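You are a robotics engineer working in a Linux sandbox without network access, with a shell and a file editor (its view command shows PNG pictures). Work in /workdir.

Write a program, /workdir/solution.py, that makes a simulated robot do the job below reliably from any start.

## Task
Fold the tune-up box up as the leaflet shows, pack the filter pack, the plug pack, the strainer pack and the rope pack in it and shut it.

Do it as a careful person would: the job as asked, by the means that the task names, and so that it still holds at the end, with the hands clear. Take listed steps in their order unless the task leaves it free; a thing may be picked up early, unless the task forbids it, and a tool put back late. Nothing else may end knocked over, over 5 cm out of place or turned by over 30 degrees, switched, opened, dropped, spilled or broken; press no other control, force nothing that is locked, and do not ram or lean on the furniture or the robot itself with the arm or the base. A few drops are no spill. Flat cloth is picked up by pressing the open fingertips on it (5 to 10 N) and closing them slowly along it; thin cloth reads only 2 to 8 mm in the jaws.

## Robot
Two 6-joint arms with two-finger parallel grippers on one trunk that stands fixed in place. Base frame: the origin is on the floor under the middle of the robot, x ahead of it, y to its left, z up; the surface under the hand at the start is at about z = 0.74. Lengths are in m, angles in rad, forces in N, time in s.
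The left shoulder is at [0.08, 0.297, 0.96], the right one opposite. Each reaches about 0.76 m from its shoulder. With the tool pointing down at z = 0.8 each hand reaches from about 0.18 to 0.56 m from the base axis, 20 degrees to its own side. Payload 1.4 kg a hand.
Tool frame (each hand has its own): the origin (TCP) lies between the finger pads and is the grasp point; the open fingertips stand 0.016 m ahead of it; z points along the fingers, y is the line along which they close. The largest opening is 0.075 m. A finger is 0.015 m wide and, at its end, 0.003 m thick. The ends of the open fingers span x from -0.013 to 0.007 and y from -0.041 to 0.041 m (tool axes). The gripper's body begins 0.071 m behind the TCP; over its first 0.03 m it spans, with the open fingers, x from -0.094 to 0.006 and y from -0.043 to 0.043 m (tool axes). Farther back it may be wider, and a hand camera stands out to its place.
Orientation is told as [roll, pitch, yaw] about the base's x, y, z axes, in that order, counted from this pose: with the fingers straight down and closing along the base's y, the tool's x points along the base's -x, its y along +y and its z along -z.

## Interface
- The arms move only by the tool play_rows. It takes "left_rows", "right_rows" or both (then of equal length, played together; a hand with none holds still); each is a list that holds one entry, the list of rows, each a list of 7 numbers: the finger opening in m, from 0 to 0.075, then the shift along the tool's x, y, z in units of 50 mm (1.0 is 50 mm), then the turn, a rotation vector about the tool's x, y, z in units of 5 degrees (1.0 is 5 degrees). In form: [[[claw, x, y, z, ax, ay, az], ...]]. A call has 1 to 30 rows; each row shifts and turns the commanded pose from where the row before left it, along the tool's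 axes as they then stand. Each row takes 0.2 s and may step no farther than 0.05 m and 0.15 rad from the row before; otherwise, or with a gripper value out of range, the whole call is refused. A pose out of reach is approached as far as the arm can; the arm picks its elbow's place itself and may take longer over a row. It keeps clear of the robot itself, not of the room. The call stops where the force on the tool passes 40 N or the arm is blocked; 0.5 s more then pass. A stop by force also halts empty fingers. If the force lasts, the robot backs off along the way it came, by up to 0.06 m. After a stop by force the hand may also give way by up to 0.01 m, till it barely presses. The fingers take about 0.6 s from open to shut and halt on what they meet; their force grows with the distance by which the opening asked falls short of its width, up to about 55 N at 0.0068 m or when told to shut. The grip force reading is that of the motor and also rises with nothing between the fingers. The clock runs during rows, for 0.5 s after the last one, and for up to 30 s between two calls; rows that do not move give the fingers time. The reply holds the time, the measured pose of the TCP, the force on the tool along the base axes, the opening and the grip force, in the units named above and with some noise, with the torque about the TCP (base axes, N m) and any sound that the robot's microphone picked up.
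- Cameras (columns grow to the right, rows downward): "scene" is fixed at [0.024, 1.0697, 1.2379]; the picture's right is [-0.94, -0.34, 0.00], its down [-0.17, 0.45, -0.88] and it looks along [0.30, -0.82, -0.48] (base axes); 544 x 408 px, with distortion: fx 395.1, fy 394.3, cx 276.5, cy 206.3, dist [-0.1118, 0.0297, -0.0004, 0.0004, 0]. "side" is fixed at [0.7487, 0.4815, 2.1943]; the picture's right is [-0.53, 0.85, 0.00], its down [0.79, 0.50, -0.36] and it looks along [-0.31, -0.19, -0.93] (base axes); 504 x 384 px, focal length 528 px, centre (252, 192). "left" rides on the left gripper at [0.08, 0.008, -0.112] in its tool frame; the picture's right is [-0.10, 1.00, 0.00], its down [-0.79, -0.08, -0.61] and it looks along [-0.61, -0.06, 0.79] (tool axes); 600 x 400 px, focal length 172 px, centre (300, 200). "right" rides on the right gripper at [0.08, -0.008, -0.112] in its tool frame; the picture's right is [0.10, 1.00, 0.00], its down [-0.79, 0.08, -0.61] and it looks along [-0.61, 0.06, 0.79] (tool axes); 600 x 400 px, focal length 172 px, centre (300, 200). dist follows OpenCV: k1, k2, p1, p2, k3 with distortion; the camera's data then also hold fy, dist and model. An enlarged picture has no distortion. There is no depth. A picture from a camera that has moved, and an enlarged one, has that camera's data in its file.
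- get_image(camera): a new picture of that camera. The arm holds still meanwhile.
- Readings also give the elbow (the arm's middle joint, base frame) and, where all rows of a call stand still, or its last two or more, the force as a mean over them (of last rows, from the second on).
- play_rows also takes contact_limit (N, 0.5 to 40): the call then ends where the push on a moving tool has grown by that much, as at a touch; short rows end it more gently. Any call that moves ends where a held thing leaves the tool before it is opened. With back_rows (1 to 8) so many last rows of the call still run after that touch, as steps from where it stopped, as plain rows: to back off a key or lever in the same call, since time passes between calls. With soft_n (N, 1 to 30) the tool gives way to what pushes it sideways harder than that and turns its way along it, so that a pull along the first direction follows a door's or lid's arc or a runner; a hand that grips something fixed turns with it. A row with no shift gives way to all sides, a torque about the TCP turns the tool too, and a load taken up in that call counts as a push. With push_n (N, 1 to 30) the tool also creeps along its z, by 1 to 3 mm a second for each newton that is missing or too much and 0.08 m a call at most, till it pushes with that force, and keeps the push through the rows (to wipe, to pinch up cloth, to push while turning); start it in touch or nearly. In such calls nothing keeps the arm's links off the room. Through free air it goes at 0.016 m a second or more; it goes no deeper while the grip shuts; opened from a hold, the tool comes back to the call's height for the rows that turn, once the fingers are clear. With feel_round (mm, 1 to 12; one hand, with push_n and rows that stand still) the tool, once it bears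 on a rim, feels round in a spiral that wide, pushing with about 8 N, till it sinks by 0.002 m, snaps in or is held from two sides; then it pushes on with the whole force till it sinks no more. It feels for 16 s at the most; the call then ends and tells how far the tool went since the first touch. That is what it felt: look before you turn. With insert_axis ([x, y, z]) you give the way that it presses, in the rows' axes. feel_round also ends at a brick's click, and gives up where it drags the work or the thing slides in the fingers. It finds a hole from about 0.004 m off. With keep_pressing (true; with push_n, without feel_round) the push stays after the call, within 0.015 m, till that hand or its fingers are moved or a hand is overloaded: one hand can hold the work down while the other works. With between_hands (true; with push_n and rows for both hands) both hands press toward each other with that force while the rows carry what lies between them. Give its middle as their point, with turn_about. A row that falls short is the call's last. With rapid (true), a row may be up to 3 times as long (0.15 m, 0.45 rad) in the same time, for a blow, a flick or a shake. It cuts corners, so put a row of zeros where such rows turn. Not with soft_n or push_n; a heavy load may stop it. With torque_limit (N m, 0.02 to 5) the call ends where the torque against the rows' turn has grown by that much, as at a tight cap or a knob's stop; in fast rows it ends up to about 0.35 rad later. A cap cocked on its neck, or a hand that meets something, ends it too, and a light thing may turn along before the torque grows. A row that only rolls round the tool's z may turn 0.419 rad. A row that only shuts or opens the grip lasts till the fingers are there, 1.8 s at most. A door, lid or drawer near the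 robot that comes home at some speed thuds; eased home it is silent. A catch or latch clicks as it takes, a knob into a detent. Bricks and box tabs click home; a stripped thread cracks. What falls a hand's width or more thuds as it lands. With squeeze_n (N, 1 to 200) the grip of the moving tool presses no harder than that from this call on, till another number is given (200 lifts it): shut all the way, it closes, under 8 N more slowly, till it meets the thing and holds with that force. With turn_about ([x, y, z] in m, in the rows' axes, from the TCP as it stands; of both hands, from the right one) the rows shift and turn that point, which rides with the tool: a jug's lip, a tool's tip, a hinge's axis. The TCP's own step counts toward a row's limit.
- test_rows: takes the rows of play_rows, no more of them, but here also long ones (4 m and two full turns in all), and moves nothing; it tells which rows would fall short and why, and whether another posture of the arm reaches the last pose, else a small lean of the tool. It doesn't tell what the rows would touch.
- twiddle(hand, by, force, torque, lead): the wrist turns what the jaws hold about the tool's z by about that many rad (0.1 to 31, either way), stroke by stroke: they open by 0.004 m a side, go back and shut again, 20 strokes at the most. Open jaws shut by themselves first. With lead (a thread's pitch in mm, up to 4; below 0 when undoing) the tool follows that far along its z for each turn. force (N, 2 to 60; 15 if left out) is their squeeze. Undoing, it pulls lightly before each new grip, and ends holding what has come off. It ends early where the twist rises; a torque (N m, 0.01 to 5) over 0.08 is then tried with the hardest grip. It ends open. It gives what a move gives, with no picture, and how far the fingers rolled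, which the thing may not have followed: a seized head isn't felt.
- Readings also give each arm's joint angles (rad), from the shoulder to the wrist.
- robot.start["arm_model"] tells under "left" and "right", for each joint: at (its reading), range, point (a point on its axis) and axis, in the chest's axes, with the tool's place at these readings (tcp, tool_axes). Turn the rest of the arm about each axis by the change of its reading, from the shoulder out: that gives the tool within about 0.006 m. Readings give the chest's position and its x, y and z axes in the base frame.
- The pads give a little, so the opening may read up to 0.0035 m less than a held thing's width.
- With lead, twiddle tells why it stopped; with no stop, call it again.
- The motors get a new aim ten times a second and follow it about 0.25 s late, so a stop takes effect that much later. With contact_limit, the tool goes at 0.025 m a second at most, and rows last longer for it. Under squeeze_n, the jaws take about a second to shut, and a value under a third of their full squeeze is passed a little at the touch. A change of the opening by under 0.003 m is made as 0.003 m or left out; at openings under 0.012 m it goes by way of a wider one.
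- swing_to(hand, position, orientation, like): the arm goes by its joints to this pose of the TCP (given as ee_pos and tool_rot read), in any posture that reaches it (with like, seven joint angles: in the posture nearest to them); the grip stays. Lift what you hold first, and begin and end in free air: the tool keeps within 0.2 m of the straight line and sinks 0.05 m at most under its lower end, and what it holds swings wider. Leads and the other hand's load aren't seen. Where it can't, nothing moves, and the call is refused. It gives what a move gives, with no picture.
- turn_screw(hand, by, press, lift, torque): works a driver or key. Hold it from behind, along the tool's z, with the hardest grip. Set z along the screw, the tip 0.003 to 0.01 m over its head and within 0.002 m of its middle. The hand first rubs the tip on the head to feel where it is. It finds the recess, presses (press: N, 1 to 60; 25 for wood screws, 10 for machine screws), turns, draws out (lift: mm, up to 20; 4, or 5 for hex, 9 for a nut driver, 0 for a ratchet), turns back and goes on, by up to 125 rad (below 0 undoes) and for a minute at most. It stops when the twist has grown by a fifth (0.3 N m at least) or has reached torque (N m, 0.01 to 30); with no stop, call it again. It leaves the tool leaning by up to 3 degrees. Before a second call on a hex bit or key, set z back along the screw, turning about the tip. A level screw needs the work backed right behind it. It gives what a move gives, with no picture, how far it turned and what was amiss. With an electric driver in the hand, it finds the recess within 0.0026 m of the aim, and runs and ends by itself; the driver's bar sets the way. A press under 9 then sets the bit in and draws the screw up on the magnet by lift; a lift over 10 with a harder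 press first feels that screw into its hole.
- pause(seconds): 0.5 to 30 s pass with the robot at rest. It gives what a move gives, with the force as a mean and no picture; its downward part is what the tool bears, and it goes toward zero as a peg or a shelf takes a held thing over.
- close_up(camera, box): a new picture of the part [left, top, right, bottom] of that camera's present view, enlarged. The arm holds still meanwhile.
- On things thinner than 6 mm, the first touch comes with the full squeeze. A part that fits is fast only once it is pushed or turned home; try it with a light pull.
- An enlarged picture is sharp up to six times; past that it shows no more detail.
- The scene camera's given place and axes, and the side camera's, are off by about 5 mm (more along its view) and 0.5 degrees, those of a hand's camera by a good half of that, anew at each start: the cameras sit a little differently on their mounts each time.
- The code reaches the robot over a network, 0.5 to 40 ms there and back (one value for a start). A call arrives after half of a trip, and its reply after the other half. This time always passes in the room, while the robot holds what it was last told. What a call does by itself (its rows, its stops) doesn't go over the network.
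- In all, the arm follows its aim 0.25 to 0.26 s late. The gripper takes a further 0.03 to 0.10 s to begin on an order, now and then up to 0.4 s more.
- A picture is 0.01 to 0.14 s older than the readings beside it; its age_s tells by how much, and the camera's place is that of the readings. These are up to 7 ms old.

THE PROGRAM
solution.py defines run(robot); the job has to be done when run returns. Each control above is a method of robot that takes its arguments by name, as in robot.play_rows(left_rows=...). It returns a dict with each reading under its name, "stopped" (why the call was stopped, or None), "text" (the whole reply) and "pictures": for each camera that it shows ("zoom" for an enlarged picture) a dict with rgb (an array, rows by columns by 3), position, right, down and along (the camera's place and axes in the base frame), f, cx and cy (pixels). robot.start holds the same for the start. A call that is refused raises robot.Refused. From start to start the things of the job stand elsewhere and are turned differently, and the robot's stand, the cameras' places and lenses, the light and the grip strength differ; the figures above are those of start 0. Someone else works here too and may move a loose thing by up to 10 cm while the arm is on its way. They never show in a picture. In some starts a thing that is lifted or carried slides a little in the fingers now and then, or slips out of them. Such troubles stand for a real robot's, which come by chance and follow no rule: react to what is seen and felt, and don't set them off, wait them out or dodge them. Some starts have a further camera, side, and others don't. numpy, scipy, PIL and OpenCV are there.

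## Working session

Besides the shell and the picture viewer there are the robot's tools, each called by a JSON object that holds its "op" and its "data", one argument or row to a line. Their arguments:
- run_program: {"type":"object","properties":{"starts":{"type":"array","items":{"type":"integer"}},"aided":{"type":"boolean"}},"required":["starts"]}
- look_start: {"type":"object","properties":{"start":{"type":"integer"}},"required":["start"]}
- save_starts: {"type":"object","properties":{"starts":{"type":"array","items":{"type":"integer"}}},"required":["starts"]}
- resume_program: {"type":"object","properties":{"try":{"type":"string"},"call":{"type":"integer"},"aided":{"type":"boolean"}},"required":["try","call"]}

Start 0 reads:
time: 0.0
left_ee_pos: [0.2948, 0.2637, 0.9826]
left_tool_rot: [-0.004, -0.005, 0.0]
left_contact_force: [-1.1, 0.1, -0.4]
left_wrist_torque: [-0.02, 0.0, 0.0]
left_finger_gap: 0.0749
left_grip_force: 0.1
left_joint angles: [0.127, 0.03, 0.0, 1.784, 1.323, 1.567, 0.127]
left_elbow: [0.0871, 0.2959, 1.224]
right_ee_pos: [0.3022, -0.3872, 0.9505]
right_tool_rot: [-0.009, 0.005, -0.002]
right_contact_force: [0.3, -0.5, 0.3]
right_wrist_torque: [-0.01, -0.03, -0.01]
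right_finger_gap: 0.0749
right_grip_force: 0.0
right_joint angles: [-0.291, 0.11, 0.0, 1.826, 1.206, 1.581, -0.288]
right_elbow: [0.1071, -0.314, 1.222]
chest position: [-0.0001, -0.0, 0.9602]
chest axes: [[1.0, 0.0004, 0.0], [-0.0004, 1.0, 0.0], [0.0, 0.0, 1.0]]
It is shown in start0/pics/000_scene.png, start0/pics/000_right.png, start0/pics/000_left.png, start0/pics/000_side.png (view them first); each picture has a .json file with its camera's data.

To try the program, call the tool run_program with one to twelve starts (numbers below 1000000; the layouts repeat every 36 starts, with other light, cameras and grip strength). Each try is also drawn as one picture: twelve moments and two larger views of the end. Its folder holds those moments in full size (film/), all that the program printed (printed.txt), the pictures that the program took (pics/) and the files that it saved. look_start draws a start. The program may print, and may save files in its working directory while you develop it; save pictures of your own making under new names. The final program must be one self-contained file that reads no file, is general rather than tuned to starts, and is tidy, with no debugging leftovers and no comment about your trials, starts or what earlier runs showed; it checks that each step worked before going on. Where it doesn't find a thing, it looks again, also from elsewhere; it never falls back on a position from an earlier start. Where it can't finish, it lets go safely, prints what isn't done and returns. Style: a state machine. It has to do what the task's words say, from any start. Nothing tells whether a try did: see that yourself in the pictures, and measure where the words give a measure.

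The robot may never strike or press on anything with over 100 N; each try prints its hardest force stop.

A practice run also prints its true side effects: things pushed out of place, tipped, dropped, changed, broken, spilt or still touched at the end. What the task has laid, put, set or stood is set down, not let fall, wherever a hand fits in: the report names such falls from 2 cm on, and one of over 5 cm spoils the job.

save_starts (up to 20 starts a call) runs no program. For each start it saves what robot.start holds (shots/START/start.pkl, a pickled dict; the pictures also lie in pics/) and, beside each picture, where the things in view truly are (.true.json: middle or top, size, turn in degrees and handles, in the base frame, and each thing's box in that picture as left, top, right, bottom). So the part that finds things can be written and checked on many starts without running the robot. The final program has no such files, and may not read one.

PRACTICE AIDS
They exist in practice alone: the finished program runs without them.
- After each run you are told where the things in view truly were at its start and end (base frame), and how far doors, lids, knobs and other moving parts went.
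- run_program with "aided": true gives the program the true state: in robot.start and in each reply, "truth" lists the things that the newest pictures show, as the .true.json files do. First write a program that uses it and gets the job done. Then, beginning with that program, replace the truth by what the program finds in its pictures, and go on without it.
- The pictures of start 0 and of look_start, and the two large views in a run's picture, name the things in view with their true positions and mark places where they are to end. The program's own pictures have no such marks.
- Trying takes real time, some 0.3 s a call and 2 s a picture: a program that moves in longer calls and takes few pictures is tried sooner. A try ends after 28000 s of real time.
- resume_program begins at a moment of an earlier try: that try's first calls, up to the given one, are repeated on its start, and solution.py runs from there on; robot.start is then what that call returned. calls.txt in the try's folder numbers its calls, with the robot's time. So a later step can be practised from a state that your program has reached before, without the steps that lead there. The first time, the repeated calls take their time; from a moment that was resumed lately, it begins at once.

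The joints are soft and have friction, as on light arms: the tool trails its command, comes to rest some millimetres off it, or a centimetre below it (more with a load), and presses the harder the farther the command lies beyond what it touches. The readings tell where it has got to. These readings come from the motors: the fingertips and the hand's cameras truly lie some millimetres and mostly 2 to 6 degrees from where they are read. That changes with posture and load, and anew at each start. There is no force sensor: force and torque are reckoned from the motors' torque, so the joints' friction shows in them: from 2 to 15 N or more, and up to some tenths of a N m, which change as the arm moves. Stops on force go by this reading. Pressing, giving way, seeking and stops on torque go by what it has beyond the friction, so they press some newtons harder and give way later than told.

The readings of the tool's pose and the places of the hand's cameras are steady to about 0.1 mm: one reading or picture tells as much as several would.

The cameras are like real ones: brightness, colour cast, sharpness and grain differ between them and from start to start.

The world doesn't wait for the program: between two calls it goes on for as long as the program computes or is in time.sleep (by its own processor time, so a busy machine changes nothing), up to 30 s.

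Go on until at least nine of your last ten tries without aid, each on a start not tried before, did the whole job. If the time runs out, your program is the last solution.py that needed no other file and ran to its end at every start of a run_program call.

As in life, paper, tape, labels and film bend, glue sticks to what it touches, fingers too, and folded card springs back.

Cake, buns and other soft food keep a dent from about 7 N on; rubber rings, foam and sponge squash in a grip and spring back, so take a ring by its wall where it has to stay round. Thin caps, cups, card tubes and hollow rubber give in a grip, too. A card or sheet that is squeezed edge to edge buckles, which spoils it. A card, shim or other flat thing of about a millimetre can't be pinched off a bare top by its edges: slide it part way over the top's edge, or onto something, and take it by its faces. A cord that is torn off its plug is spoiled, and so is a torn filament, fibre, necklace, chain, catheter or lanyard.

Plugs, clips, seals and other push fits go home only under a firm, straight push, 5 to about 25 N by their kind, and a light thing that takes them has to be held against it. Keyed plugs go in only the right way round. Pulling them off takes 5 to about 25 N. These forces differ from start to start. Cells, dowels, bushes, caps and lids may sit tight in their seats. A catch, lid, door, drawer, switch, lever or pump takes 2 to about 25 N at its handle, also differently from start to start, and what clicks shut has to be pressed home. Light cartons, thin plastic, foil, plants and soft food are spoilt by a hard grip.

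```bash
cd /workdir; ls -laR . | head -50; nproc; free -g; python3 -c "import sys, numpy, scipy, cv2; print(sys.version, numpy.__version__, scipy.__version__, cv2.__version__)"
```

```text
.:
total 16
drwxr-xr-x  4 agent agent 4096 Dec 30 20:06 .
drwxr-xr-x 22 root  root  4096 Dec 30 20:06 ..
drwxr-xr-x  2 agent agent 4096 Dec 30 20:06 pics
drwxr-xr-x  3 agent agent 4096 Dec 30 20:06 start0

./pics:
total 8
drwxr-xr-x 2 agent agent 4096 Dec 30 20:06 .
drwxr-xr-x 4 agent agent 4096 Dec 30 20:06 ..

./start0:
total 12
drwxr-xr-x 3 agent agent 4096 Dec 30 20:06 .
drwxr-xr-x 4 agent agent 4096 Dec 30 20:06 ..
drwxr-xr-x 2 agent agent 4096 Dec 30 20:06 pics

./start0/pics:
total 1312
drwxr-xr-x 2 agent agent   4096 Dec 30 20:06 .
drwxr-xr-x 3 agent agent   4096 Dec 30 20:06 ..
-rw-r--r-- 1 agent agent    199 Jan  1  1970 000_left.json
-rw-r--r-- 1 agent agent 345105 Jan  1  1970 000_left.png
-rw-r--r-- 1 agent agent    200 Jan  1  1970 000_right.json
-rw-r--r-- 1 agent agent 342115 Jan  1  1970 000_right.png
-rw-r--r-- 1 agent agent    276 Jan  1  1970 000_scene.json
-rw-r--r-- 1 agent agent 307856 Jan  1  1970 000_scene.png
-rw-r--r-- 1 agent agent    197 Jan  1  1970 000_side.json
-rw-r--r-- 1 agent agent 315175 Jan  1  1970 000_side.png
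2
               total        used        free      shared  buff/cache   available
Mem:               3           0           3           0           0           3
Swap:              0           0           0
3.13.15 (main, Aug  5 2026, 12:25:43) [GCC 15.3.0] 2.3.5 1.16.1 4.12.0
```

View /workdir/start0/pics/000_scene.png

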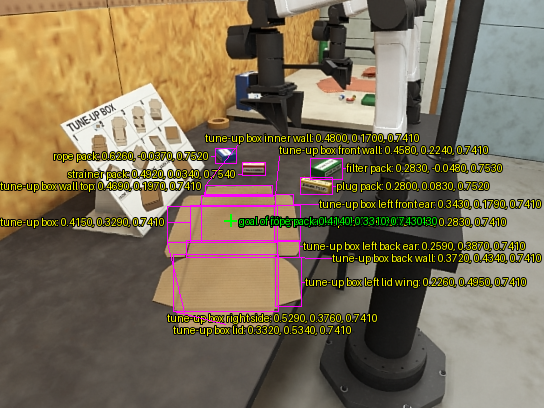

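View /workdir/start0/pics/000_side.png

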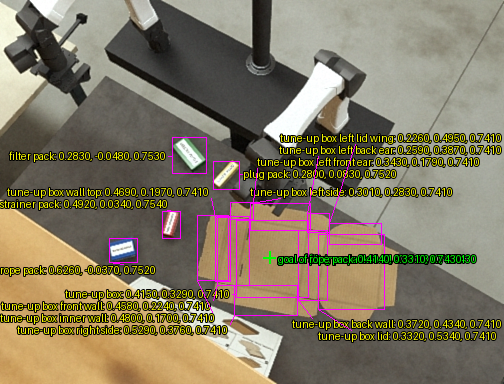

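View /workdir/start0/pics/000_left.png

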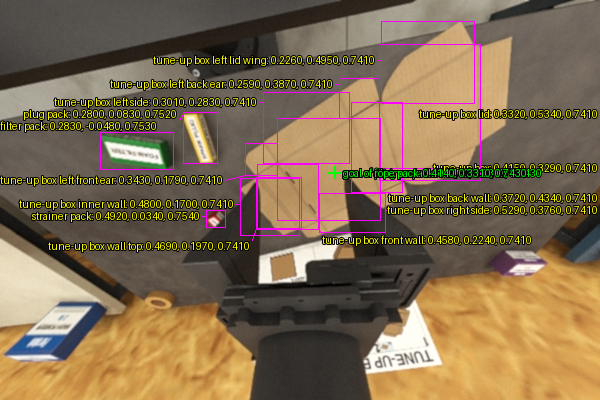

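View /workdir/start0/pics/000_right.png

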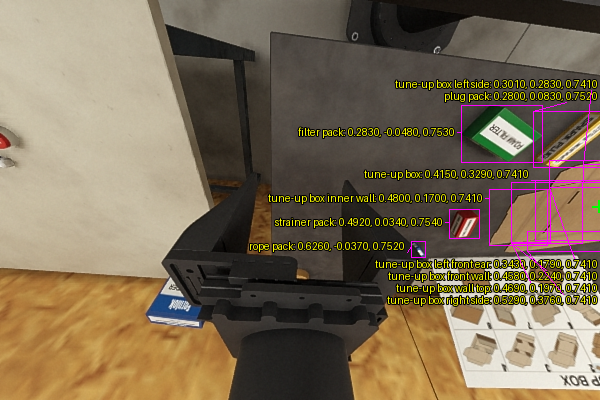

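{"op": "save_starts", "data": {
  "starts": [0,1,2,3,4,5,6,7,8,9,10,11,12,13,14,15,16,17]
}}

```text
shots/0: start.pkl, pics/000_scene.true.json, pics/000_right.true.json, pics/000_left.true.json, pics/000_side.true.json
shots/1: start.pkl, pics/000_scene.true.json, pics/000_right.true.json, pics/000_left.true.json, pics/000_side.true.json
shots/2: start.pkl, pics/000_scene.true.json, pics/000_right.true.json, pics/000_left.true.json, pics/000_side.true.json
shots/3: start.pkl, pics/000_scene.true.json, pics/000_right.true.json, pics/000_left.true.json, pics/000_side.true.json
shots/4: start.pkl, pics/000_scene.true.json, pics/000_right.true.json, pics/000_left.true.json, pics/000_side.true.json
shots/5: start.pkl, pics/000_scene.true.json, pics/000_right.true.json, pics/000_left.true.json, pics/000_side.true.json
shots/6: start.pkl, pics/000_scene.true.json, pics/000_right.true.json, pics/000_left.true.json, pics/000_side.true.json
shots/7: start.pkl, pics/000_scene.true.json, pics/000_right.true.json, pics/000_left.true.json, pics/000_side.true.json
shots/8: start.pkl, pics/000_scene.true.json, pics/000_right.true.json, pics/000_left.true.json, pics/000_side.true.json
shots/9: start.pkl, pics/000_scene.true.json, pics/000_right.true.json, pics/000_left.true.json, pics/000_side.true.json
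shots/10: start.pkl, pics/000_scene.true.json, pics/000_right.true.json, pics/000_left.true.json, pics/000_side.true.json
shots/11: start.pkl, pics/000_scene.true.json, pics/000_right.true.json, pics/000_left.true.json, pics/000_side.true.json
shots/12: start.pkl, pics/000_scene.true.json, pics/000_right.true.json, pics/000_left.true.json, pics/000_side.true.json
shots/13: start.pkl, pics/000_scene.true.json, pics/000_right.true.json, pics/000_left.true.json, pics/000_side.true.json
shots/14: start.pkl, pics/000_scene.true.json, pics/000_right.true.json, pics/000_left.true.json, pics/000_side.true.json
shots/15: start.pkl, pics/000_scene.true.json, pics/000_right.true.json, pics/000_left.true.json, pics/000_side.true.json
shots/16: start.pkl, pics/000_scene.true.json, pics/000_right.true.json, pics/000_left.true.json, pics/000_side.true.json
shots/17: start.pkl, pics/000_scene.true.json, pics/000_right.true.json, pics/000_left.true.json, pics/000_side.true.json
```

```bash
cd /workdir; cat start0/pics/*.json; ls -R shots | head -40; pip list 2>/dev/null
```

```text
{"position": [0.2145, 0.2718, 1.0939], "right": [0.0978, 0.9952, -0.0036], "down": [0.784, -0.0747, 0.6163], "along": [0.6131, -0.0631, -0.7875], "f": 171.8, "cx": 300.0, "cy": 200.0, "age_s": 0.096}{"position": [0.2221, -0.3938, 1.0632], "right": [-0.0951, 0.9954, -0.0088], "down": [0.7902, 0.0809, 0.6074], "along": [0.6054, 0.0508, -0.7943], "f": 171.8, "cx": 300.0, "cy": 200.0, "age_s": 0.061}{"position": [0.024, 1.0697, 1.2379], "right": [-0.9391, -0.3437, 0.0], "down": [-0.1655, 0.4522, -0.8764], "along": [0.3012, -0.823, -0.4816], "f": 395.1, "cx": 276.5, "cy": 206.3, "fy": 394.3, "dist": [-0.1118, 0.0297, -0.0004, 0.0004, 0], "model": "radial", "age_s": 0.071}{"position": [0.7487, 0.4815, 2.1943], "right":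 [-0.5332, 0.846, 0.0], "down": [0.7888, 0.4972, -0.3613], "along": [-0.3057, -0.1927, -0.9324], "f": 527.5, "cx": 252.0, "cy": 192.0, "age_s": 0.073}shots:
0
1
10
11
12
13
14
15
16
17
2
3
4
5
6
7
8
9

shots/0:
pics
start.pkl

shots/0/pics:
000_left.json
000_left.png
000_left.true.json
000_right.json
000_right.png
000_right.true.json
000_scene.json
000_scene.png
000_scene.true.json
000_side.json
000_side.png
000_side.true.json

shots/1:
pics
```

{"op": "save_starts", "data": {
  "starts": [18,19,20,21,22,23,24,25,26,27,28,29,30,31,32,33,34,35]
}}

```text
shots/18: start.pkl, pics/000_scene.true.json, pics/000_right.true.json, pics/000_left.true.json, pics/000_side.true.json
shots/19: start.pkl, pics/000_scene.true.json, pics/000_right.true.json, pics/000_left.true.json, pics/000_side.true.json
shots/20: start.pkl, pics/000_scene.true.json, pics/000_right.true.json, pics/000_left.true.json, pics/000_side.true.json
shots/21: start.pkl, pics/000_scene.true.json, pics/000_right.true.json, pics/000_left.true.json, pics/000_side.true.json
shots/22: start.pkl, pics/000_scene.true.json, pics/000_right.true.json, pics/000_left.true.json, pics/000_side.true.json
shots/23: start.pkl, pics/000_scene.true.json, pics/000_right.true.json, pics/000_left.true.json, pics/000_side.true.json
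shots/24: start.pkl, pics/000_scene.true.json, pics/000_right.true.json, pics/000_left.true.json, pics/000_side.true.json
shots/25: start.pkl, pics/000_scene.true.json, pics/000_right.true.json, pics/000_left.true.json, pics/000_side.true.json
shots/26: start.pkl, pics/000_scene.true.json, pics/000_right.true.json, pics/000_left.true.json, pics/000_side.true.json
shots/27: start.pkl, pics/000_scene.true.json, pics/000_right.true.json, pics/000_left.true.json, pics/000_side.true.json
shots/28: start.pkl, pics/000_scene.true.json, pics/000_right.true.json, pics/000_left.true.json, pics/000_side.true.json
shots/29: start.pkl, pics/000_scene.true.json, pics/000_right.true.json, pics/000_left.true.json, pics/000_side.true.json
shots/30: start.pkl, pics/000_scene.true.json, pics/000_right.true.json, pics/000_left.true.json, pics/000_side.true.json
shots/31: start.pkl, pics/000_scene.true.json, pics/000_right.true.json, pics/000_left.true.json, pics/000_side.true.json
shots/32: start.pkl, pics/000_scene.true.json, pics/000_right.true.json, pics/000_left.true.json, pics/000_side.true.json
shots/33: start.pkl, pics/000_scene.true.json, pics/000_right.true.json, pics/000_left.true.json, pics/000_side.true.json
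shots/34: start.pkl, pics/000_scene.true.json, pics/000_right.true.json, pics/000_left.true.json, pics/000_side.true.json
shots/35: start.pkl, pics/000_scene.true.json, pics/000_right.true.json, pics/000_left.true.json, pics/000_side.true.json
```

```bash
cd /workdir; mkdir -p dev view; cat > dev/summ.py <<'E'
import pickle, json, glob, numpy as np
for s in range(36):
    d=pickle.load(open(f'shots/{s}/start.pkl','rb'))
    th={}
    for f in glob.glob(f'shots/{s}/pics/*.true.json'):
        for t in json.load(open(f))['things']: th[t['name']]=t
    print(s, list(d['pictures']), 'scene', d['pictures']['scene']['position'], d['pictures']['scene']['rgb'].shape, round(d['pictures']['scene']['f']), 'chest', d['chest position'], 'L',d['left_ee_pos'],'R',d['right_ee_pos'])
    for n,t in th.items():
        if 'moves' in t: continue
        print('    ',n,t.get('centre',t.get('top')),t['size'],t['yaw'])
E
python3 dev/summ.py
```

```text
0 ['scene', 'right', 'left', 'side'] scene [0.024  1.0697 1.2379] (408, 544, 3) 395 chest [-0.0001, -0.0, 0.9602] L [0.2948, 0.2637, 0.9826] R [0.3022, -0.3872, 0.9505]
     tune-up box [0.415, 0.329, 0.741] [0.193, 0.173, 0.003] 22.0
     filter pack [0.283, -0.048, 0.753] [0.1, 0.052, 0.026] -109.0
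     tune-up box inside [0.414, 0.331, 0.743] [0.166, 0.136] 22.0
     plug pack [0.28, 0.083, 0.752] [0.088, 0.025, 0.025] 173.0
     strainer pack [0.492, 0.034, 0.754] [0.07, 0.03, 0.028] -161.0
     rope pack [0.626, -0.037, 0.752] [0.066, 0.05, 0.024] -42.0
1 ['scene', 'right', 'left', 'side'] scene [0.2353 1.0002 1.1589] (408, 544, 3) 422 chest [0.0001, -0.0, 0.96] L [0.3267, 0.2241, 0.9523] R [0.2807, -0.431, 0.986]
     tune-up box [0.517, 0.214, 0.741] [0.193, 0.173, 0.003] 13.0
     filter pack [0.341, -0.065, 0.753] [0.1, 0.052, 0.026] -76.0
     tune-up box inside [0.516, 0.216, 0.743] [0.166, 0.136] 13.0
     plug pack [0.622, -0.106, 0.752] [0.088, 0.025, 0.025] -93.0
     strainer pack [0.319, 0.145, 0.754] [0.07, 0.03, 0.028] -40.0
     rope pack [0.526, -0.139, 0.752] [0.066, 0.05, 0.024] 126.0
2 ['scene', 'right', 'left', 'side'] scene [0.2768 0.8628 1.2826] (408, 544, 3) 385 chest [0.0, 0.0001, 0.9599] L [0.3245, 0.08, 0.9532] R [0.3661, -0.2903, 0.9527]
     tune-up box [0.485, 0.116, 0.741] [0.193, 0.173, 0.003] 5.0
     filter pack [0.423, -0.396, 0.753] [0.1, 0.052, 0.026] 60.0
     tune-up box inside [0.485, 0.117, 0.743] [0.166, 0.136] 5.0
     plug pack [0.42, -0.161, 0.752] [0.088, 0.025, 0.025] 97.0
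     strainer pack [0.507, -0.188, 0.754] [0.07, 0.03, 0.028] -98.0
     rope pack [0.612, -0.254, 0.752] [0.066, 0.05, 0.024] -96.0
3 ['scene', 'right', 'left', 'side'] scene [0.1111 0.8184 1.1859] (408, 544, 3) 417 chest [-0.0, -0.0001, 0.9599] L [0.3224, 0.0811, 0.953] R [0.3475, -0.1881, 0.9528]
     tune-up box [0.398, 0.047, 0.741] [0.193, 0.173, 0.003] 8.0
     filter pack [0.348, -0.268, 0.753] [0.1, 0.052, 0.026] -137.0
     tune-up box inside [0.398, 0.049, 0.743] [0.166, 0.136] 8.0
     plug pack [0.463, -0.219, 0.752] [0.088, 0.025, 0.025] 44.0
     strainer pack [0.611, 0.101, 0.754] [0.07, 0.03, 0.028] 136.0
     rope pack [0.67, -0.192, 0.752] [0.066, 0.05, 0.024] -39.0
4 ['scene', 'right', 'left', 'side'] scene [0.1055 0.966  1.0758] (408, 544, 3) 486 chest [0.0, -0.0, 0.96] L [0.2674, 0.0603, 0.9722] R [0.3735, -0.253, 0.9519]
     tune-up box [0.298, 0.097, 0.741] [0.193, 0.173, 0.003] 1.0
     filter pack [0.349, -0.167, 0.753] [0.1, 0.052, 0.026] 23.0
     tune-up box inside [0.298, 0.099, 0.743] [0.166, 0.136] 1.0
     plug pack [0.458, -0.183, 0.752] [0.088, 0.025, 0.025] -67.0
     strainer pack [0.506, -0.09, 0.754] [0.07, 0.03, 0.028] -19.0
     rope pack [0.556, -0.212, 0.752] [0.066, 0.05, 0.024] 162.0
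5 ['scene', 'right', 'left', 'side'] scene [0.0062 0.9233 1.0604] (408, 544, 3) 453 chest [-0.0, -0.0001, 0.96] L [0.3584, 0.1668, 0.9518] R [0.3212, -0.095, 0.952]
     tune-up box [0.534, 0.224, 0.741] [0.193, 0.173, 0.003] 19.0
     filter pack [0.471, -0.102, 0.753] [0.1, 0.052, 0.026] 166.0
     tune-up box inside [0.533, 0.226, 0.743] [0.166, 0.136] 19.0
     plug pack [0.592, -0.051, 0.752] [0.088, 0.025, 0.025] -124.0
     strainer pack [0.389, -0.009, 0.754] [0.07, 0.03, 0.028] -49.0
     rope pack [0.728, -0.018, 0.752] [0.066, 0.05, 0.024] 1.0
6 ['scene', 'right', 'left', 'side'] scene [0.6236 1.2371 1.3081] (408, 544, 3) 495 chest [-0.0, 0.0001, 0.9602] L [0.3629, 0.1565, 0.9517] R [0.3552, -0.1721, 0.9519]
     tune-up box [0.324, 0.154, 0.741] [0.193, 0.173, 0.003] -6.0
     filter pack [0.325, -0.245, 0.753] [0.1, 0.052, 0.026] 82.0
     tune-up box inside [0.324, 0.156, 0.743] [0.166, 0.136] -6.0
     plug pack [0.539, -0.08, 0.752] [0.088, 0.025, 0.025] -18.0
     strainer pack [0.381, -0.118, 0.754] [0.07, 0.03, 0.028] 69.0
     rope pack [0.285, -0.118, 0.752] [0.066, 0.05, 0.024] 126.0
7 ['scene', 'right', 'left', 'side'] scene [-0.1298  0.9199  1.3252] (408, 544, 3) 388 chest [-0.0001, -0.0, 0.96] L [0.2882, 0.1682, 1.0241] R [0.3645, -0.4675, 0.9512]
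     tune-up box [0.379, 0.281, 0.741] [0.193, 0.173, 0.003] 22.0
     filter pack [0.344, -0.07, 0.753] [0.1, 0.052, 0.026] 161.0
     tune-up box inside [0.378, 0.282, 0.743] [0.166, 0.136] 22.0
     plug pack [0.534, -0.187, 0.752] [0.088, 0.025, 0.025] 104.0
     strainer pack [0.411, 0.01, 0.754] [0.07, 0.03, 0.028] -168.0
     rope pack [0.552, -0.013, 0.752] [0.066, 0.05, 0.024] -172.0
8 ['scene', 'right', 'left', 'side'] scene [ 0.1147 -0.8164  1.1589] (408, 544, 3) 495 chest [0.0, 0.0001, 0.9599] L [0.3159, 0.1095, 0.9519] R [0.2989, -0.1489, 1.0063]
     tune-up box [0.452, 0.157, 0.741] [0.193, 0.173, 0.003] 15.0
     filter pack [0.327, -0.216, 0.753] [0.1, 0.052, 0.026] -94.0
     tune-up box inside [0.451, 0.159, 0.743] [0.166, 0.136] 15.0
     plug pack [0.59, -0.083, 0.752] [0.088, 0.025, 0.025] 9.0
     strainer pack [0.541, -0.201, 0.754] [0.07, 0.03, 0.028] 44.0
     rope pack [0.516, -0.363, 0.752] [0.066, 0.05, 0.024] -31.0
9 ['scene', 'right', 'left', 'side'] scene [ 0.0662 -0.6601  1.2284] (408, 544, 3) 483 chest [-0.0001, -0.0001, 0.9601] L [0.3112, 0.119, 0.9534] R [0.333, -0.2115, 0.9524]
     tune-up box [0.43, 0.15, 0.741] [0.193, 0.173, 0.003] -16.0
     filter pack [0.3, -0.176, 0.753] [0.1, 0.052, 0.026] 85.0
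     tune-up box inside [0.431, 0.152, 0.743] [0.166, 0.136] -16.0
     plug pack [0.404, -0.249, 0.752] [0.088, 0.025, 0.025] 180.0
     strainer pack [0.418, -0.309, 0.754] [0.07, 0.03, 0.028] -3.0
     rope pack [0.634, -0.11, 0.752] [0.066, 0.05, 0.024] -145.0
10 ['scene', 'right', 'left', 'side'] scene [-0.078   1.1372  1.4328] (408, 544, 3) 495 chest [-0.0002, -0.0001, 0.96] L [0.2665, 0.0639, 0.9815] R [0.3354, -0.2081, 0.9528]
     tune-up box [0.379, 0.147, 0.741] [0.193, 0.173, 0.003] -7.0
     filter pack [0.327, -0.181, 0.753] [0.1, 0.052, 0.026] -46.0
     tune-up box inside [0.38, 0.148, 0.743] [0.166, 0.136] -7.0
     plug pack [0.618, -0.109, 0.752] [0.088, 0.025, 0.025] -122.0
     strainer pack [0.483, -0.142, 0.754] [0.07, 0.03, 0.028] 17.0
     rope pack [0.367, -0.354, 0.752] [0.066, 0.05, 0.024] -39.0
11 ['scene', 'right', 'left', 'side'] scene [0.0626 0.8928 1.2054] (408, 544, 3) 423 chest [0.0, -0.0, 0.9602] L [0.2734, -0.0149, 0.9526] R [0.316, -0.281, 0.9529]
     tune-up box [0.351, 0.118, 0.741] [0.193, 0.173, 0.003] 2.0
     filter pack [0.248, -0.205, 0.753] [0.1, 0.052, 0.026] 95.0
     tune-up box inside [0.351, 0.119, 0.743] [0.166, 0.136] 2.0
     plug pack [0.284, -0.322, 0.752] [0.088, 0.025, 0.025] -175.0
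     strainer pack [0.398, -0.18, 0.754] [0.07, 0.03, 0.028] 80.0
     rope pack [0.404, -0.334, 0.752] [0.066, 0.05, 0.024] -178.0
12 ['scene', 'right', 'left', 'side'] scene [-0.0651  1.417   1.1561] (408, 544, 3) 495 chest [-0.0001, 0.0, 0.9601] L [0.3526, 0.1778, 0.9532] R [0.3127, -0.1183, 0.953]
     tune-up box [0.418, 0.307, 0.741] [0.193, 0.173, 0.003] 9.0
     filter pack [0.433, -0.122, 0.753] [0.1, 0.052, 0.026] 108.0
     tune-up box inside [0.418, 0.308, 0.743] [0.166, 0.136] 9.0
     plug pack [0.611, -0.142, 0.752] [0.088, 0.025, 0.025] 5.0
     strainer pack [0.599, -0.054, 0.754] [0.07, 0.03, 0.028] -161.0
     rope pack [0.501, 0.038, 0.752] [0.066, 0.05, 0.024] -65.0
13 ['scene', 'right', 'left', 'side'] scene [0.8372 0.81   1.2662] (408, 544, 3) 443 chest [0.0001, 0.0002, 0.96] L [0.2707, 0.4462, 0.9881] R [0.249, -0.4757, 1.0073]
     tune-up box [0.435, 0.095, 0.741] [0.193, 0.173, 0.003] 2.0
     filter pack [0.673, 0.027, 0.753] [0.1, 0.052, 0.026] 166.0
     tune-up box inside [0.435, 0.096, 0.743] [0.166, 0.136] 2.0
     plug pack [0.634, -0.219, 0.752] [0.088, 0.025, 0.025] -56.0
     strainer pack [0.418, -0.169, 0.754] [0.07, 0.03, 0.028] -113.0
     rope pack [0.519, -0.176, 0.752] [0.066, 0.05, 0.024] -71.0
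14 ['scene', 'right', 'left', 'side'] scene [-0.0324 -1.0823  1.227 ] (408, 544, 3) 495 chest [-0.0, -0.0, 0.9599] L [0.3253, 0.0748, 0.9529] R [0.2891, -0.1673, 1.0116]
     tune-up box [0.522, 0.197, 0.741] [0.193, 0.173, 0.003] 22.0
     filter pack [0.368, -0.301, 0.753] [0.1, 0.052, 0.026] -167.0
     tune-up box inside [0.521, 0.198, 0.743] [0.166, 0.136] 22.0
     plug pack [0.603, -0.213, 0.752] [0.088, 0.025, 0.025] 54.0
     strainer pack [0.558, -0.091, 0.754] [0.07, 0.03, 0.028] 44.0
     rope pack [0.379, -0.093, 0.752] [0.066, 0.05, 0.024] 19.0
15 ['scene', 'right', 'left', 'side'] scene [0.132  0.9784 1.088 ] (408, 544, 3) 455 chest [-0.0, -0.0, 0.96] L [0.3585, 0.1652, 0.9527] R [0.2627, -0.4577, 0.9755]
     tune-up box [0.512, 0.21, 0.741] [0.193, 0.173, 0.003] 4.0
     filter pack [0.335, -0.097, 0.753] [0.1, 0.052, 0.026] -141.0
     tune-up box inside [0.512, 0.212, 0.743] [0.166, 0.136] 4.0
     plug pack [0.613, -0.23, 0.752] [0.088, 0.025, 0.025] 46.0
     strainer pack [0.514, -0.19, 0.754] [0.07, 0.03, 0.028] -106.0
     rope pack [0.457, -0.051, 0.752] [0.066, 0.05, 0.024] -24.0
16 ['scene', 'right', 'left', 'side'] scene [0.2319 0.9125 1.2186] (408, 544, 3) 448 chest [-0.0001, 0.0001, 0.9599] L [0.2721, 0.0341, 0.9518] R [0.329, -0.2179, 1.0029]
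     tune-up box [0.485, 0.146, 0.741] [0.193, 0.173, 0.003] -30.0
     filter pack [0.424, -0.309, 0.753] [0.1, 0.052, 0.026] 38.0
     tune-up box inside [0.486, 0.147, 0.743] [0.166, 0.136] -30.0
     plug pack [0.38, -0.179, 0.752] [0.088, 0.025, 0.025] -57.0
     strainer pack [0.512, -0.201, 0.754] [0.07, 0.03, 0.028] 28.0
     rope pack [0.528, -0.114, 0.752] [0.066, 0.05, 0.024] -124.0
17 ['scene', 'right', 'left', 'side'] scene [ 0.1094 -0.7839  1.2829] (408, 544, 3) 493 chest [-0.0, -0.0001, 0.9599] L [0.2729, 0.0197, 0.9528] R [0.2794, -0.2787, 0.9752]
     tune-up box [0.354, 0.128, 0.741] [0.193, 0.173, 0.003] 16.0
     filter pack [0.238, -0.31, 0.753] [0.1, 0.052, 0.026] -1.0
     tune-up box inside [0.353, 0.13, 0.743] [0.166, 0.136] 16.0
     plug pack [0.373, -0.227, 0.752] [0.088, 0.025, 0.025] -138.0
     strainer pack [0.222, -0.19, 0.754] [0.07, 0.03, 0.028] 68.0
     rope pack [0.373, -0.349, 0.752] [0.066, 0.05, 0.024] -8.0
18 ['scene', 'right', 'left', 'side'] scene [ 0.4182 -0.976   1.1381] (408, 544, 3) 495 chest [-0.0001, 0.0002, 0.9598] L [0.3208, 0.0928, 0.952] R [0.2351, -0.4894, 0.9941]
     tune-up box [0.401, 0.125, 0.741] [0.193, 0.173, 0.003] -3.0
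     filter pack [0.421, -0.316, 0.753] [0.1, 0.052, 0.026] -120.0
     tune-up box inside [0.401, 0.127, 0.743] [0.166, 0.136] -3.0
     plug pack [0.74, -0.175, 0.752] [0.088, 0.025, 0.025] -126.0
     strainer pack [0.426, -0.179, 0.754] [0.07, 0.03, 0.028] -166.0
     rope pack [0.537, -0.202, 0.752] [0.066, 0.05, 0.024] -83.0
19 ['scene', 'right', 'left', 'side'] scene [-0.0223  1.2059  1.2031] (408, 544, 3) 495 chest [0.0002, -0.0001, 0.96] L [0.3129, 0.1171, 0.9529] R [0.3385, -0.2036, 0.9527]
     tune-up box [0.441, 0.126, 0.741] [0.193, 0.173, 0.003] -20.0
     filter pack [0.349, -0.154, 0.753] [0.1, 0.052, 0.026] 78.0
     tune-up box inside [0.441, 0.127, 0.743] [0.166, 0.136] -20.0
     plug pack [0.541, -0.134, 0.752] [0.088, 0.025, 0.025] 145.0
     strainer pack [0.432, -0.274, 0.754] [0.07, 0.03, 0.028] 13.0
     rope pack [0.674, -0.097, 0.752] [0.066, 0.05, 0.024] -164.0
20 ['scene', 'right', 'left', 'side'] scene [ 0.4584 -0.9144  1.1032] (408, 544, 3) 495 chest [-0.0001, 0.0, 0.9601] L [0.2694, 0.0441, 0.952] R [0.3689, -0.2947, 0.952]
     tune-up box [0.441, 0.077, 0.741] [0.193, 0.173, 0.003] 17.0
     filter pack [0.479, -0.231, 0.753] [0.1, 0.052, 0.026] 70.0
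     tune-up box inside [0.441, 0.079, 0.743] [0.166, 0.136] 17.0
     plug pack [0.529, -0.364, 0.752] [0.088, 0.025, 0.025] 39.0
     strainer pack [0.372, -0.174, 0.754] [0.07, 0.03, 0.028] 168.0
     rope pack [0.611, -0.221, 0.752] [0.066, 0.05, 0.024] 128.0
21 ['scene', 'right', 'left', 'side'] scene [6.0000e-04 7.2150e-01 1.1593e+00] (408, 544, 3) 455 chest [0.0, 0.0, 0.96] L [0.2719, 0.0319, 0.9517] R [0.2578, -0.5876, 0.9531]
     tune-up box [0.462, 0.039, 0.741] [0.193, 0.173, 0.003] -1.0
     filter pack [0.372, -0.276, 0.753] [0.1, 0.052, 0.026] 173.0
     tune-up box inside [0.462, 0.041, 0.743] [0.166, 0.136] -1.0
     plug pack [0.489, -0.223, 0.752] [0.088, 0.025, 0.025] 16.0
     strainer pack [0.621, -0.353, 0.754] [0.07, 0.03, 0.028] 8.0
     rope pack [0.631, -0.236, 0.752] [0.066, 0.05, 0.024] -141.0
22 ['scene', 'right', 'left', 'side'] scene [-0.069   1.2903  1.1761] (408, 544, 3) 495 chest [-0.0, 0.0001, 0.96] L [0.299, 0.1491, 0.9854] R [0.3097, -0.1263, 0.9521]
     tune-up box [0.428, 0.184, 0.741] [0.193, 0.173, 0.003] 22.0
     filter pack [0.41, -0.169, 0.753] [0.1, 0.052, 0.026] 173.0
     tune-up box inside [0.427, 0.186, 0.743] [0.166, 0.136] 22.0
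     plug pack [0.426, -0.076, 0.752] [0.088, 0.025, 0.025] 170.0
     strainer pack [0.297, -0.152, 0.754] [0.07, 0.03, 0.028] 75.0
     rope pack [0.553, -0.229, 0.752] [0.066, 0.05, 0.024] -102.0
23 ['scene', 'right', 'left', 'side'] scene [0.1906 0.9453 1.2667] (408, 544, 3) 409 chest [-0.0002, 0.0, 0.9599] L [0.2639, 0.0737, 1.0156] R [0.3476, -0.1867, 0.9527]
     tune-up box [0.415, 0.18, 0.741] [0.193, 0.173, 0.003] -14.0
     filter pack [0.231, -0.087, 0.753] [0.1, 0.052, 0.026] -91.0
     tune-up box inside [0.415, 0.181, 0.743] [0.166, 0.136] -14.0
     plug pack [0.468, -0.179, 0.752] [0.088, 0.025, 0.025] 49.0
     strainer pack [0.293, -0.104, 0.754] [0.07, 0.03, 0.028] 91.0
     rope pack [0.365, -0.267, 0.752] [0.066, 0.05, 0.024] -131.0
     box folding leaflet [0.724, 0.009, 0.873] [0.42, 0.193, 0.265] -102.0
24 ['scene', 'right', 'left', 'side'] scene [0.0451 1.0155 1.1008] (408, 544, 3) 436 chest [0.0001, -0.0001, 0.9601] L [0.3593, 0.1659, 0.9529] R [0.304, -0.1381, 0.9964]
     tune-up box [0.481, 0.109, 0.741] [0.193, 0.173, 0.003] 16.0
     filter pack [0.257, 0.05, 0.753] [0.1, 0.052, 0.026] 6.0
     tune-up box inside [0.48, 0.11, 0.743] [0.166, 0.136] 16.0
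     plug pack [0.332, -0.136, 0.752] [0.088, 0.025, 0.025] -16.0
     strainer pack [0.432, -0.168, 0.754] [0.07, 0.03, 0.028] -71.0
     rope pack [0.636, -0.144, 0.752] [0.066, 0.05, 0.024] 87.0
25 ['scene', 'right', 'left', 'side'] scene [0.1599 1.0121 1.0806] (408, 544, 3) 440 chest [0.0, 0.0002, 0.9599] L [0.3608, 0.1603, 0.9516] R [0.2681, -0.4534, 0.9758]
     tune-up box [0.507, 0.213, 0.741] [0.193, 0.173, 0.003] 25.0
     filter pack [0.417, -0.055, 0.753] [0.1, 0.052, 0.026] 176.0
     tune-up box inside [0.506, 0.215, 0.743] [0.166, 0.136] 25.0
     plug pack [0.59, -0.075, 0.752] [0.088, 0.025, 0.025] -139.0
     strainer pack [0.527, -0.165, 0.754] [0.07, 0.03, 0.028] 8.0
     rope pack [0.667, -0.174, 0.752] [0.066, 0.05, 0.024] 46.0
26 ['scene', 'right', 'left', 'side'] scene [ 0.2261 -1.0401  1.1367] (408, 544, 3) 495 chest [-0.0001, 0.0, 0.96] L [0.3088, 0.2471, 1.0033] R [0.2713, -0.0381, 0.9528]
     tune-up box [0.362, 0.246, 0.741] [0.193, 0.173, 0.003] 38.0
     filter pack [0.231, 0.006, 0.753] [0.1, 0.052, 0.026] -1.0
     tune-up box inside [0.361, 0.247, 0.743] [0.166, 0.136] 38.0
     plug pack [0.244, -0.099, 0.752] [0.088, 0.025, 0.025] -35.0
     strainer pack [0.424, -0.038, 0.754] [0.07, 0.03, 0.028] 147.0
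     rope pack [0.338, -0.013, 0.752] [0.066, 0.05, 0.024] -85.0
27 ['scene', 'right', 'left', 'side'] scene [-0.0566  0.9925  1.144 ] (408, 544, 3) 432 chest [-0.0001, 0.0001, 0.96] L [0.3143, 0.114, 0.953] R [0.3077, -0.1279, 0.9535]
     tune-up box [0.346, 0.22, 0.741] [0.193, 0.173, 0.003] 22.0
     filter pack [0.247, -0.121, 0.753] [0.1, 0.052, 0.026] 109.0
     tune-up box inside [0.346, 0.222, 0.743] [0.166, 0.136] 22.0
     plug pack [0.503, -0.164, 0.752] [0.088, 0.025, 0.025] -136.0
     strainer pack [0.619, -0.057, 0.754] [0.07, 0.03, 0.028] 110.0
     rope pack [0.474, -0.03, 0.752] [0.066, 0.05, 0.024] 116.0
28 ['scene', 'right', 'left', 'side'] scene [-0.2192  1.2106  1.4198] (408, 544, 3) 495 chest [-0.0001, -0.0001, 0.96] L [0.3212, 0.2304, 1.018] R [0.2825, -0.4303, 0.9827]
     tune-up box [0.454, 0.271, 0.741] [0.193, 0.173, 0.003] 4.0
     filter pack [0.325, -0.029, 0.753] [0.1, 0.052, 0.026] 21.0
     tune-up box inside [0.454, 0.273, 0.743] [0.166, 0.136] 4.0
     plug pack [0.482, -0.013, 0.752] [0.088, 0.025, 0.025] 72.0
     strainer pack [0.503, -0.166, 0.754] [0.07, 0.03, 0.028] -16.0
     rope pack [0.34, -0.156, 0.752] [0.066, 0.05, 0.024] 16.0
29 ['scene', 'right', 'left', 'side'] scene [0.1133 0.9379 1.0677] (408, 544, 3) 446 chest [-0.0001, 0.0002, 0.96] L [0.308, 0.1273, 0.9519] R [0.3308, -0.2142, 0.9519]
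     tune-up box [0.499, 0.169, 0.741] [0.193, 0.173, 0.003] 12.0
     filter pack [0.417, -0.308, 0.753] [0.1, 0.052, 0.026] -27.0
     tune-up box inside [0.498, 0.171, 0.743] [0.166, 0.136] 12.0
     plug pack [0.691, -0.25, 0.752] [0.088, 0.025, 0.025] 6.0
     strainer pack [0.632, -0.181, 0.754] [0.07, 0.03, 0.028] -81.0
     rope pack [0.522, -0.125, 0.752] [0.066, 0.05, 0.024] 20.0
30 ['scene', 'right', 'left', 'side'] scene [0.0205 1.105  1.0474] (408, 544, 3) 483 chest [0.0001, -0.0, 0.9599] L [0.2705, 0.2865, 0.9528] R [0.2705, -0.043, 0.9525]
     tune-up box [0.412, 0.357, 0.741] [0.193, 0.173, 0.003] -12.0
     filter pack [0.291, -0.113, 0.753] [0.1, 0.052, 0.026] 83.0
     tune-up box inside [0.412, 0.358, 0.743] [0.166, 0.136] -12.0
     plug pack [0.414, -0.114, 0.752] [0.088, 0.025, 0.025] 102.0
     strainer pack [0.358, 0.055, 0.754] [0.07, 0.03, 0.028] 26.0
     rope pack [0.503, 0.046, 0.752] [0.066, 0.05, 0.024] -143.0
31 ['scene', 'right', 'left', 'side'] scene [0.4028 1.0474 1.2126] (408, 544, 3) 413 chest [-0.0001, 0.0001, 0.9599] L [0.3448, 0.1934, 0.9526] R [0.2809, -0.4331, 0.9967]
     tune-up box [0.452, 0.263, 0.741] [0.193, 0.173, 0.003] -25.0
     filter pack [0.452, -0.213, 0.753] [0.1, 0.052, 0.026] -14.0
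     tune-up box inside [0.453, 0.264, 0.743] [0.166, 0.136] -25.0
     plug pack [0.367, -0.031, 0.752] [0.088, 0.025, 0.025] 57.0
     strainer pack [0.477, -0.026, 0.754] [0.07, 0.03, 0.028] -116.0
     rope pack [0.581, -0.08, 0.752] [0.066, 0.05, 0.024] -53.0
32 ['scene', 'right', 'left', 'side'] scene [0.1625 1.0053 1.1793] (408, 544, 3) 412 chest [0.0002, -0.0, 0.9598] L [0.3115, 0.1201, 0.953] R [0.3176, -0.5342, 0.9539]
     tune-up box [0.472, 0.219, 0.741] [0.193, 0.173, 0.003] 26.0
     filter pack [0.395, -0.249, 0.753] [0.1, 0.052, 0.026] -122.0
     tune-up box inside [0.471, 0.22, 0.743] [0.166, 0.136] 26.0
     plug pack [0.695, -0.119, 0.752] [0.088, 0.025, 0.025] -175.0
     strainer pack [0.561, -0.057, 0.754] [0.07, 0.03, 0.028] 178.0
     rope pack [0.483, -0.14, 0.752] [0.066, 0.05, 0.024] -154.0
33 ['scene', 'right', 'left', 'side'] scene [0.0287 0.8626 1.1011] (408, 544, 3) 465 chest [-0.0001, 0.0001, 0.96] L [0.3202, 0.0948, 0.9529] R [0.2842, -0.1749, 1.0261]
     tune-up box [0.532, 0.104, 0.741] [0.193, 0.173, 0.003] 20.0
     filter pack [0.45, -0.179, 0.753] [0.1, 0.052, 0.026] 13.0
     tune-up box inside [0.532, 0.106, 0.743] [0.166, 0.136] 20.0
     plug pack [0.586, -0.282, 0.752] [0.088, 0.025, 0.025] 172.0
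     strainer pack [0.712, -0.195, 0.754] [0.07, 0.03, 0.028] 53.0
     rope pack [0.353, -0.066, 0.752] [0.066, 0.05, 0.024] 151.0
34 ['scene', 'right', 'left', 'side'] scene [ 0.437  -0.7596  1.1724] (408, 544, 3) 495 chest [0.0, 0.0, 0.96] L [0.347, 0.1876, 0.9519] R [0.3205, -0.0948, 0.952]
     tune-up box [0.449, 0.25, 0.741] [0.193, 0.173, 0.003] 17.0
     filter pack [0.426, -0.223, 0.753] [0.1, 0.052, 0.026] -5.0
     tune-up box inside [0.448, 0.251, 0.743] [0.166, 0.136] 17.0
     plug pack [0.465, -0.091, 0.752] [0.088, 0.025, 0.025] 6.0
     strainer pack [0.311, -0.236, 0.754] [0.07, 0.03, 0.028] -46.0
     rope pack [0.602, -0.06, 0.752] [0.066, 0.05, 0.024] 71.0
35 ['scene', 'right', 'left', 'side'] scene [-0.0699  0.7694  1.2863] (408, 544, 3) 407 chest [0.0, -0.0, 0.96] L [0.3123, 0.1192, 0.9517] R [0.2421, -0.4826, 0.9962]
     tune-up box [0.475, 0.153, 0.741] [0.193, 0.173, 0.003] -9.0
     filter pack [0.396, -0.191, 0.753] [0.1, 0.052, 0.026] -114.0
     tune-up box inside [0.475, 0.155, 0.743] [0.166, 0.136] -9.0
     plug pack [0.511, -0.18, 0.752] [0.088, 0.025, 0.025] 45.0
     strainer pack [0.305, -0.13, 0.754] [0.07, 0.03, 0.028] 106.0
     rope pack [0.511, -0.306, 0.752] [0.066, 0.05, 0.024] -90.0
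```

```bash
cd /workdir; cat > dev/mont.py <<'E'
import pickle, sys, numpy as np, cv2
cam=sys.argv[1]; ids=[int(a) for a in sys.argv[3:]]
ims=[]
for s in ids:
    d=pickle.load(open(f'shots/{s}/start.pkl','rb'))
    if cam not in d['pictures']: continue
    im=cv2.resize(d['pictures'][cam]['rgb'],(544,408))[:,:,::-1].copy()
    cv2.putText(im,str(s),(5,25),0,0.8,(0,0,255),2)
    ims.append(im)
while len(ims)%3: ims.append(np.zeros_like(ims[0]))
cv2.imwrite(sys.argv[2],np.vstack([np.hstack(ims[i:i+3]) for i in range(0,len(ims),3)]))
E
python3 dev/mont.py scene view/m1.png 0 1 2 3 4 5 6 7 8
```

```text
(no output)
```

View /workdir/view/m1.png

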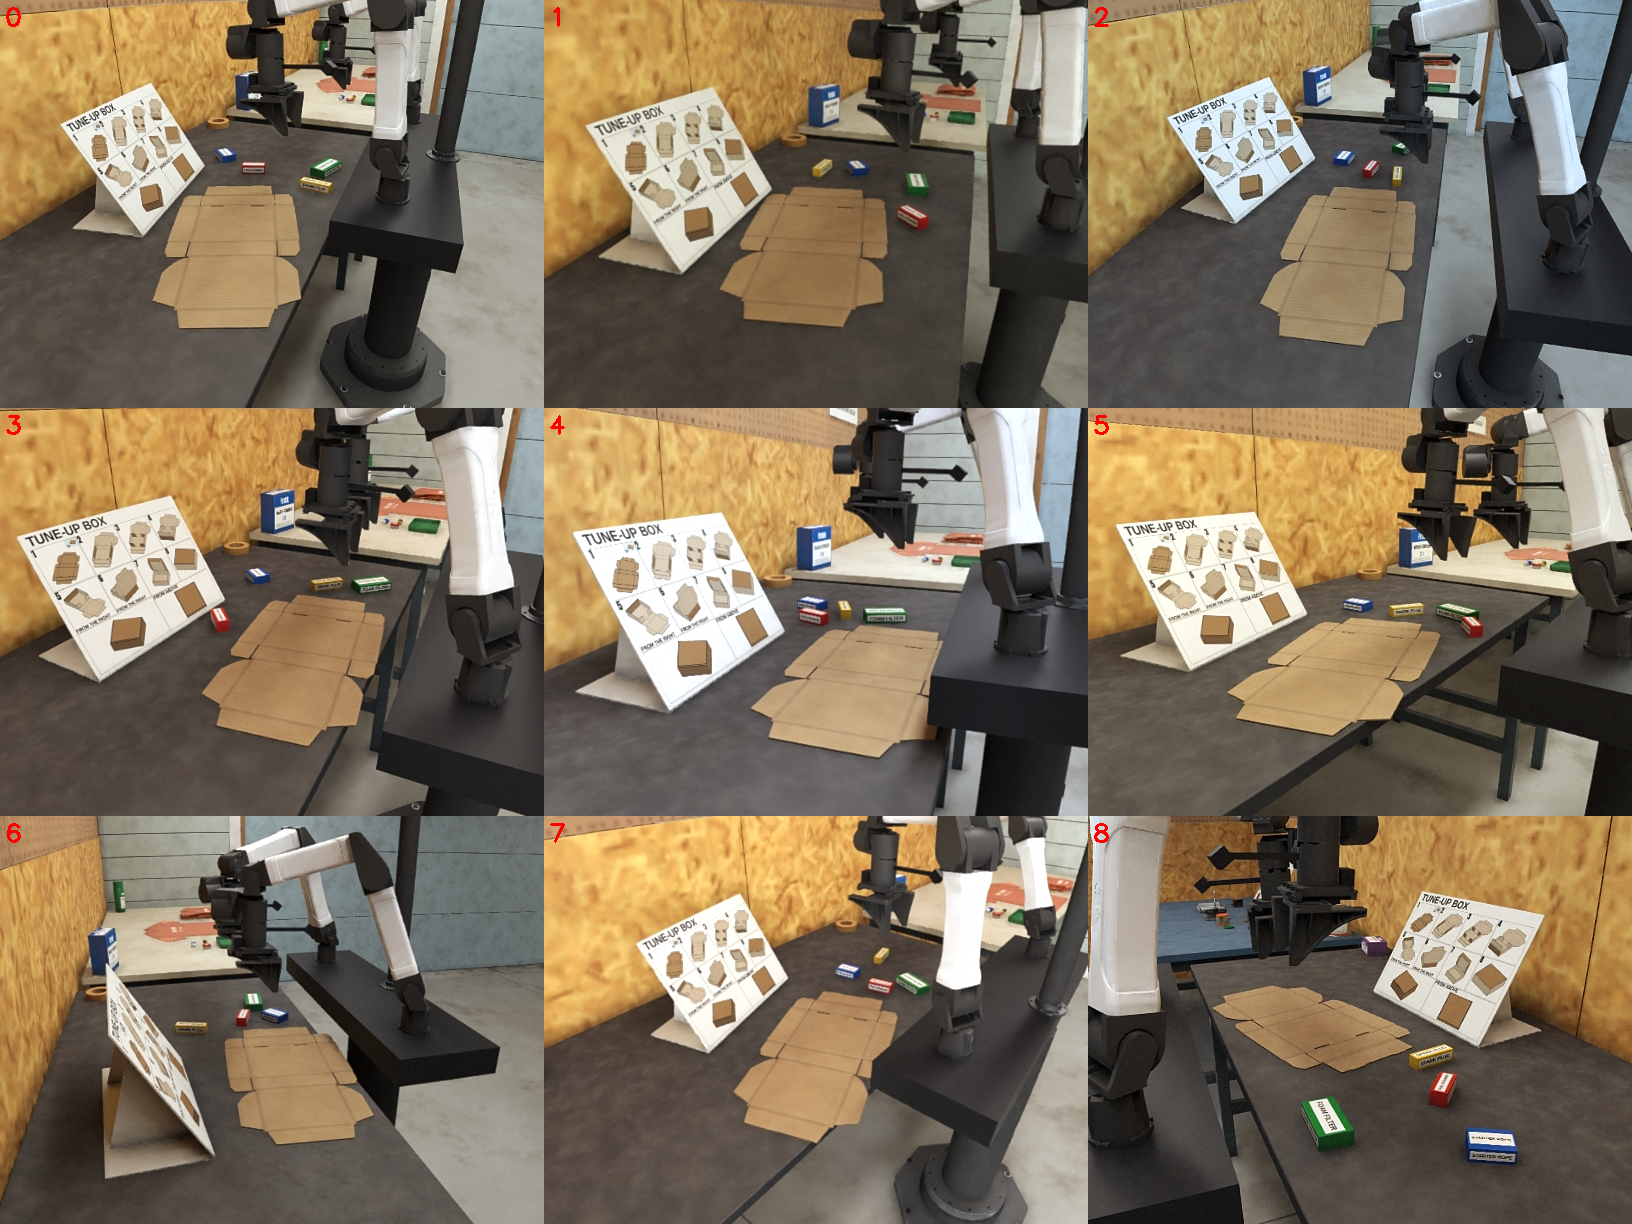

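```bash
cd /workdir; cat > solution.py <<'E'
import numpy as np
from scipy.spatial.transform import Rotation as Rot
def run(robot):
    print([m for m in dir(robot) if not m.startswith('_')])
    print(robot.start.keys())
    import json
    print(json.dumps(robot.start.get('truth'),default=str))
    r=robot.swing_to(hand='left',position=[0.45,0.15,0.98],orientation=[0,-0.6,0])
    print(r['text'])
    r=robot.get_image(camera='left')
    print(r['text'])
    r=robot.swing_to(hand='left',position=[0.45,0.15,0.98],orientation=[0,-0.3,0])
    print(r['text'])
    r=robot.get_image(camera='left')
    r=robot.close_up(camera='scene',box=[10,100,130,200])
    print(r['text'])
    print({k:v for k,v in r['pictures']['zoom'].items() if k!='rgb'}, r['pictures']['zoom']['rgb'].shape)
    r=robot.close_up(camera='scene',box=[100,100,240,210])
    r=robot.close_up(camera='scene',box=[40,180,240,300])
    r=robot.close_up(camera='side',box=[150,100,400,330])
E
```

```text
(no output)
```

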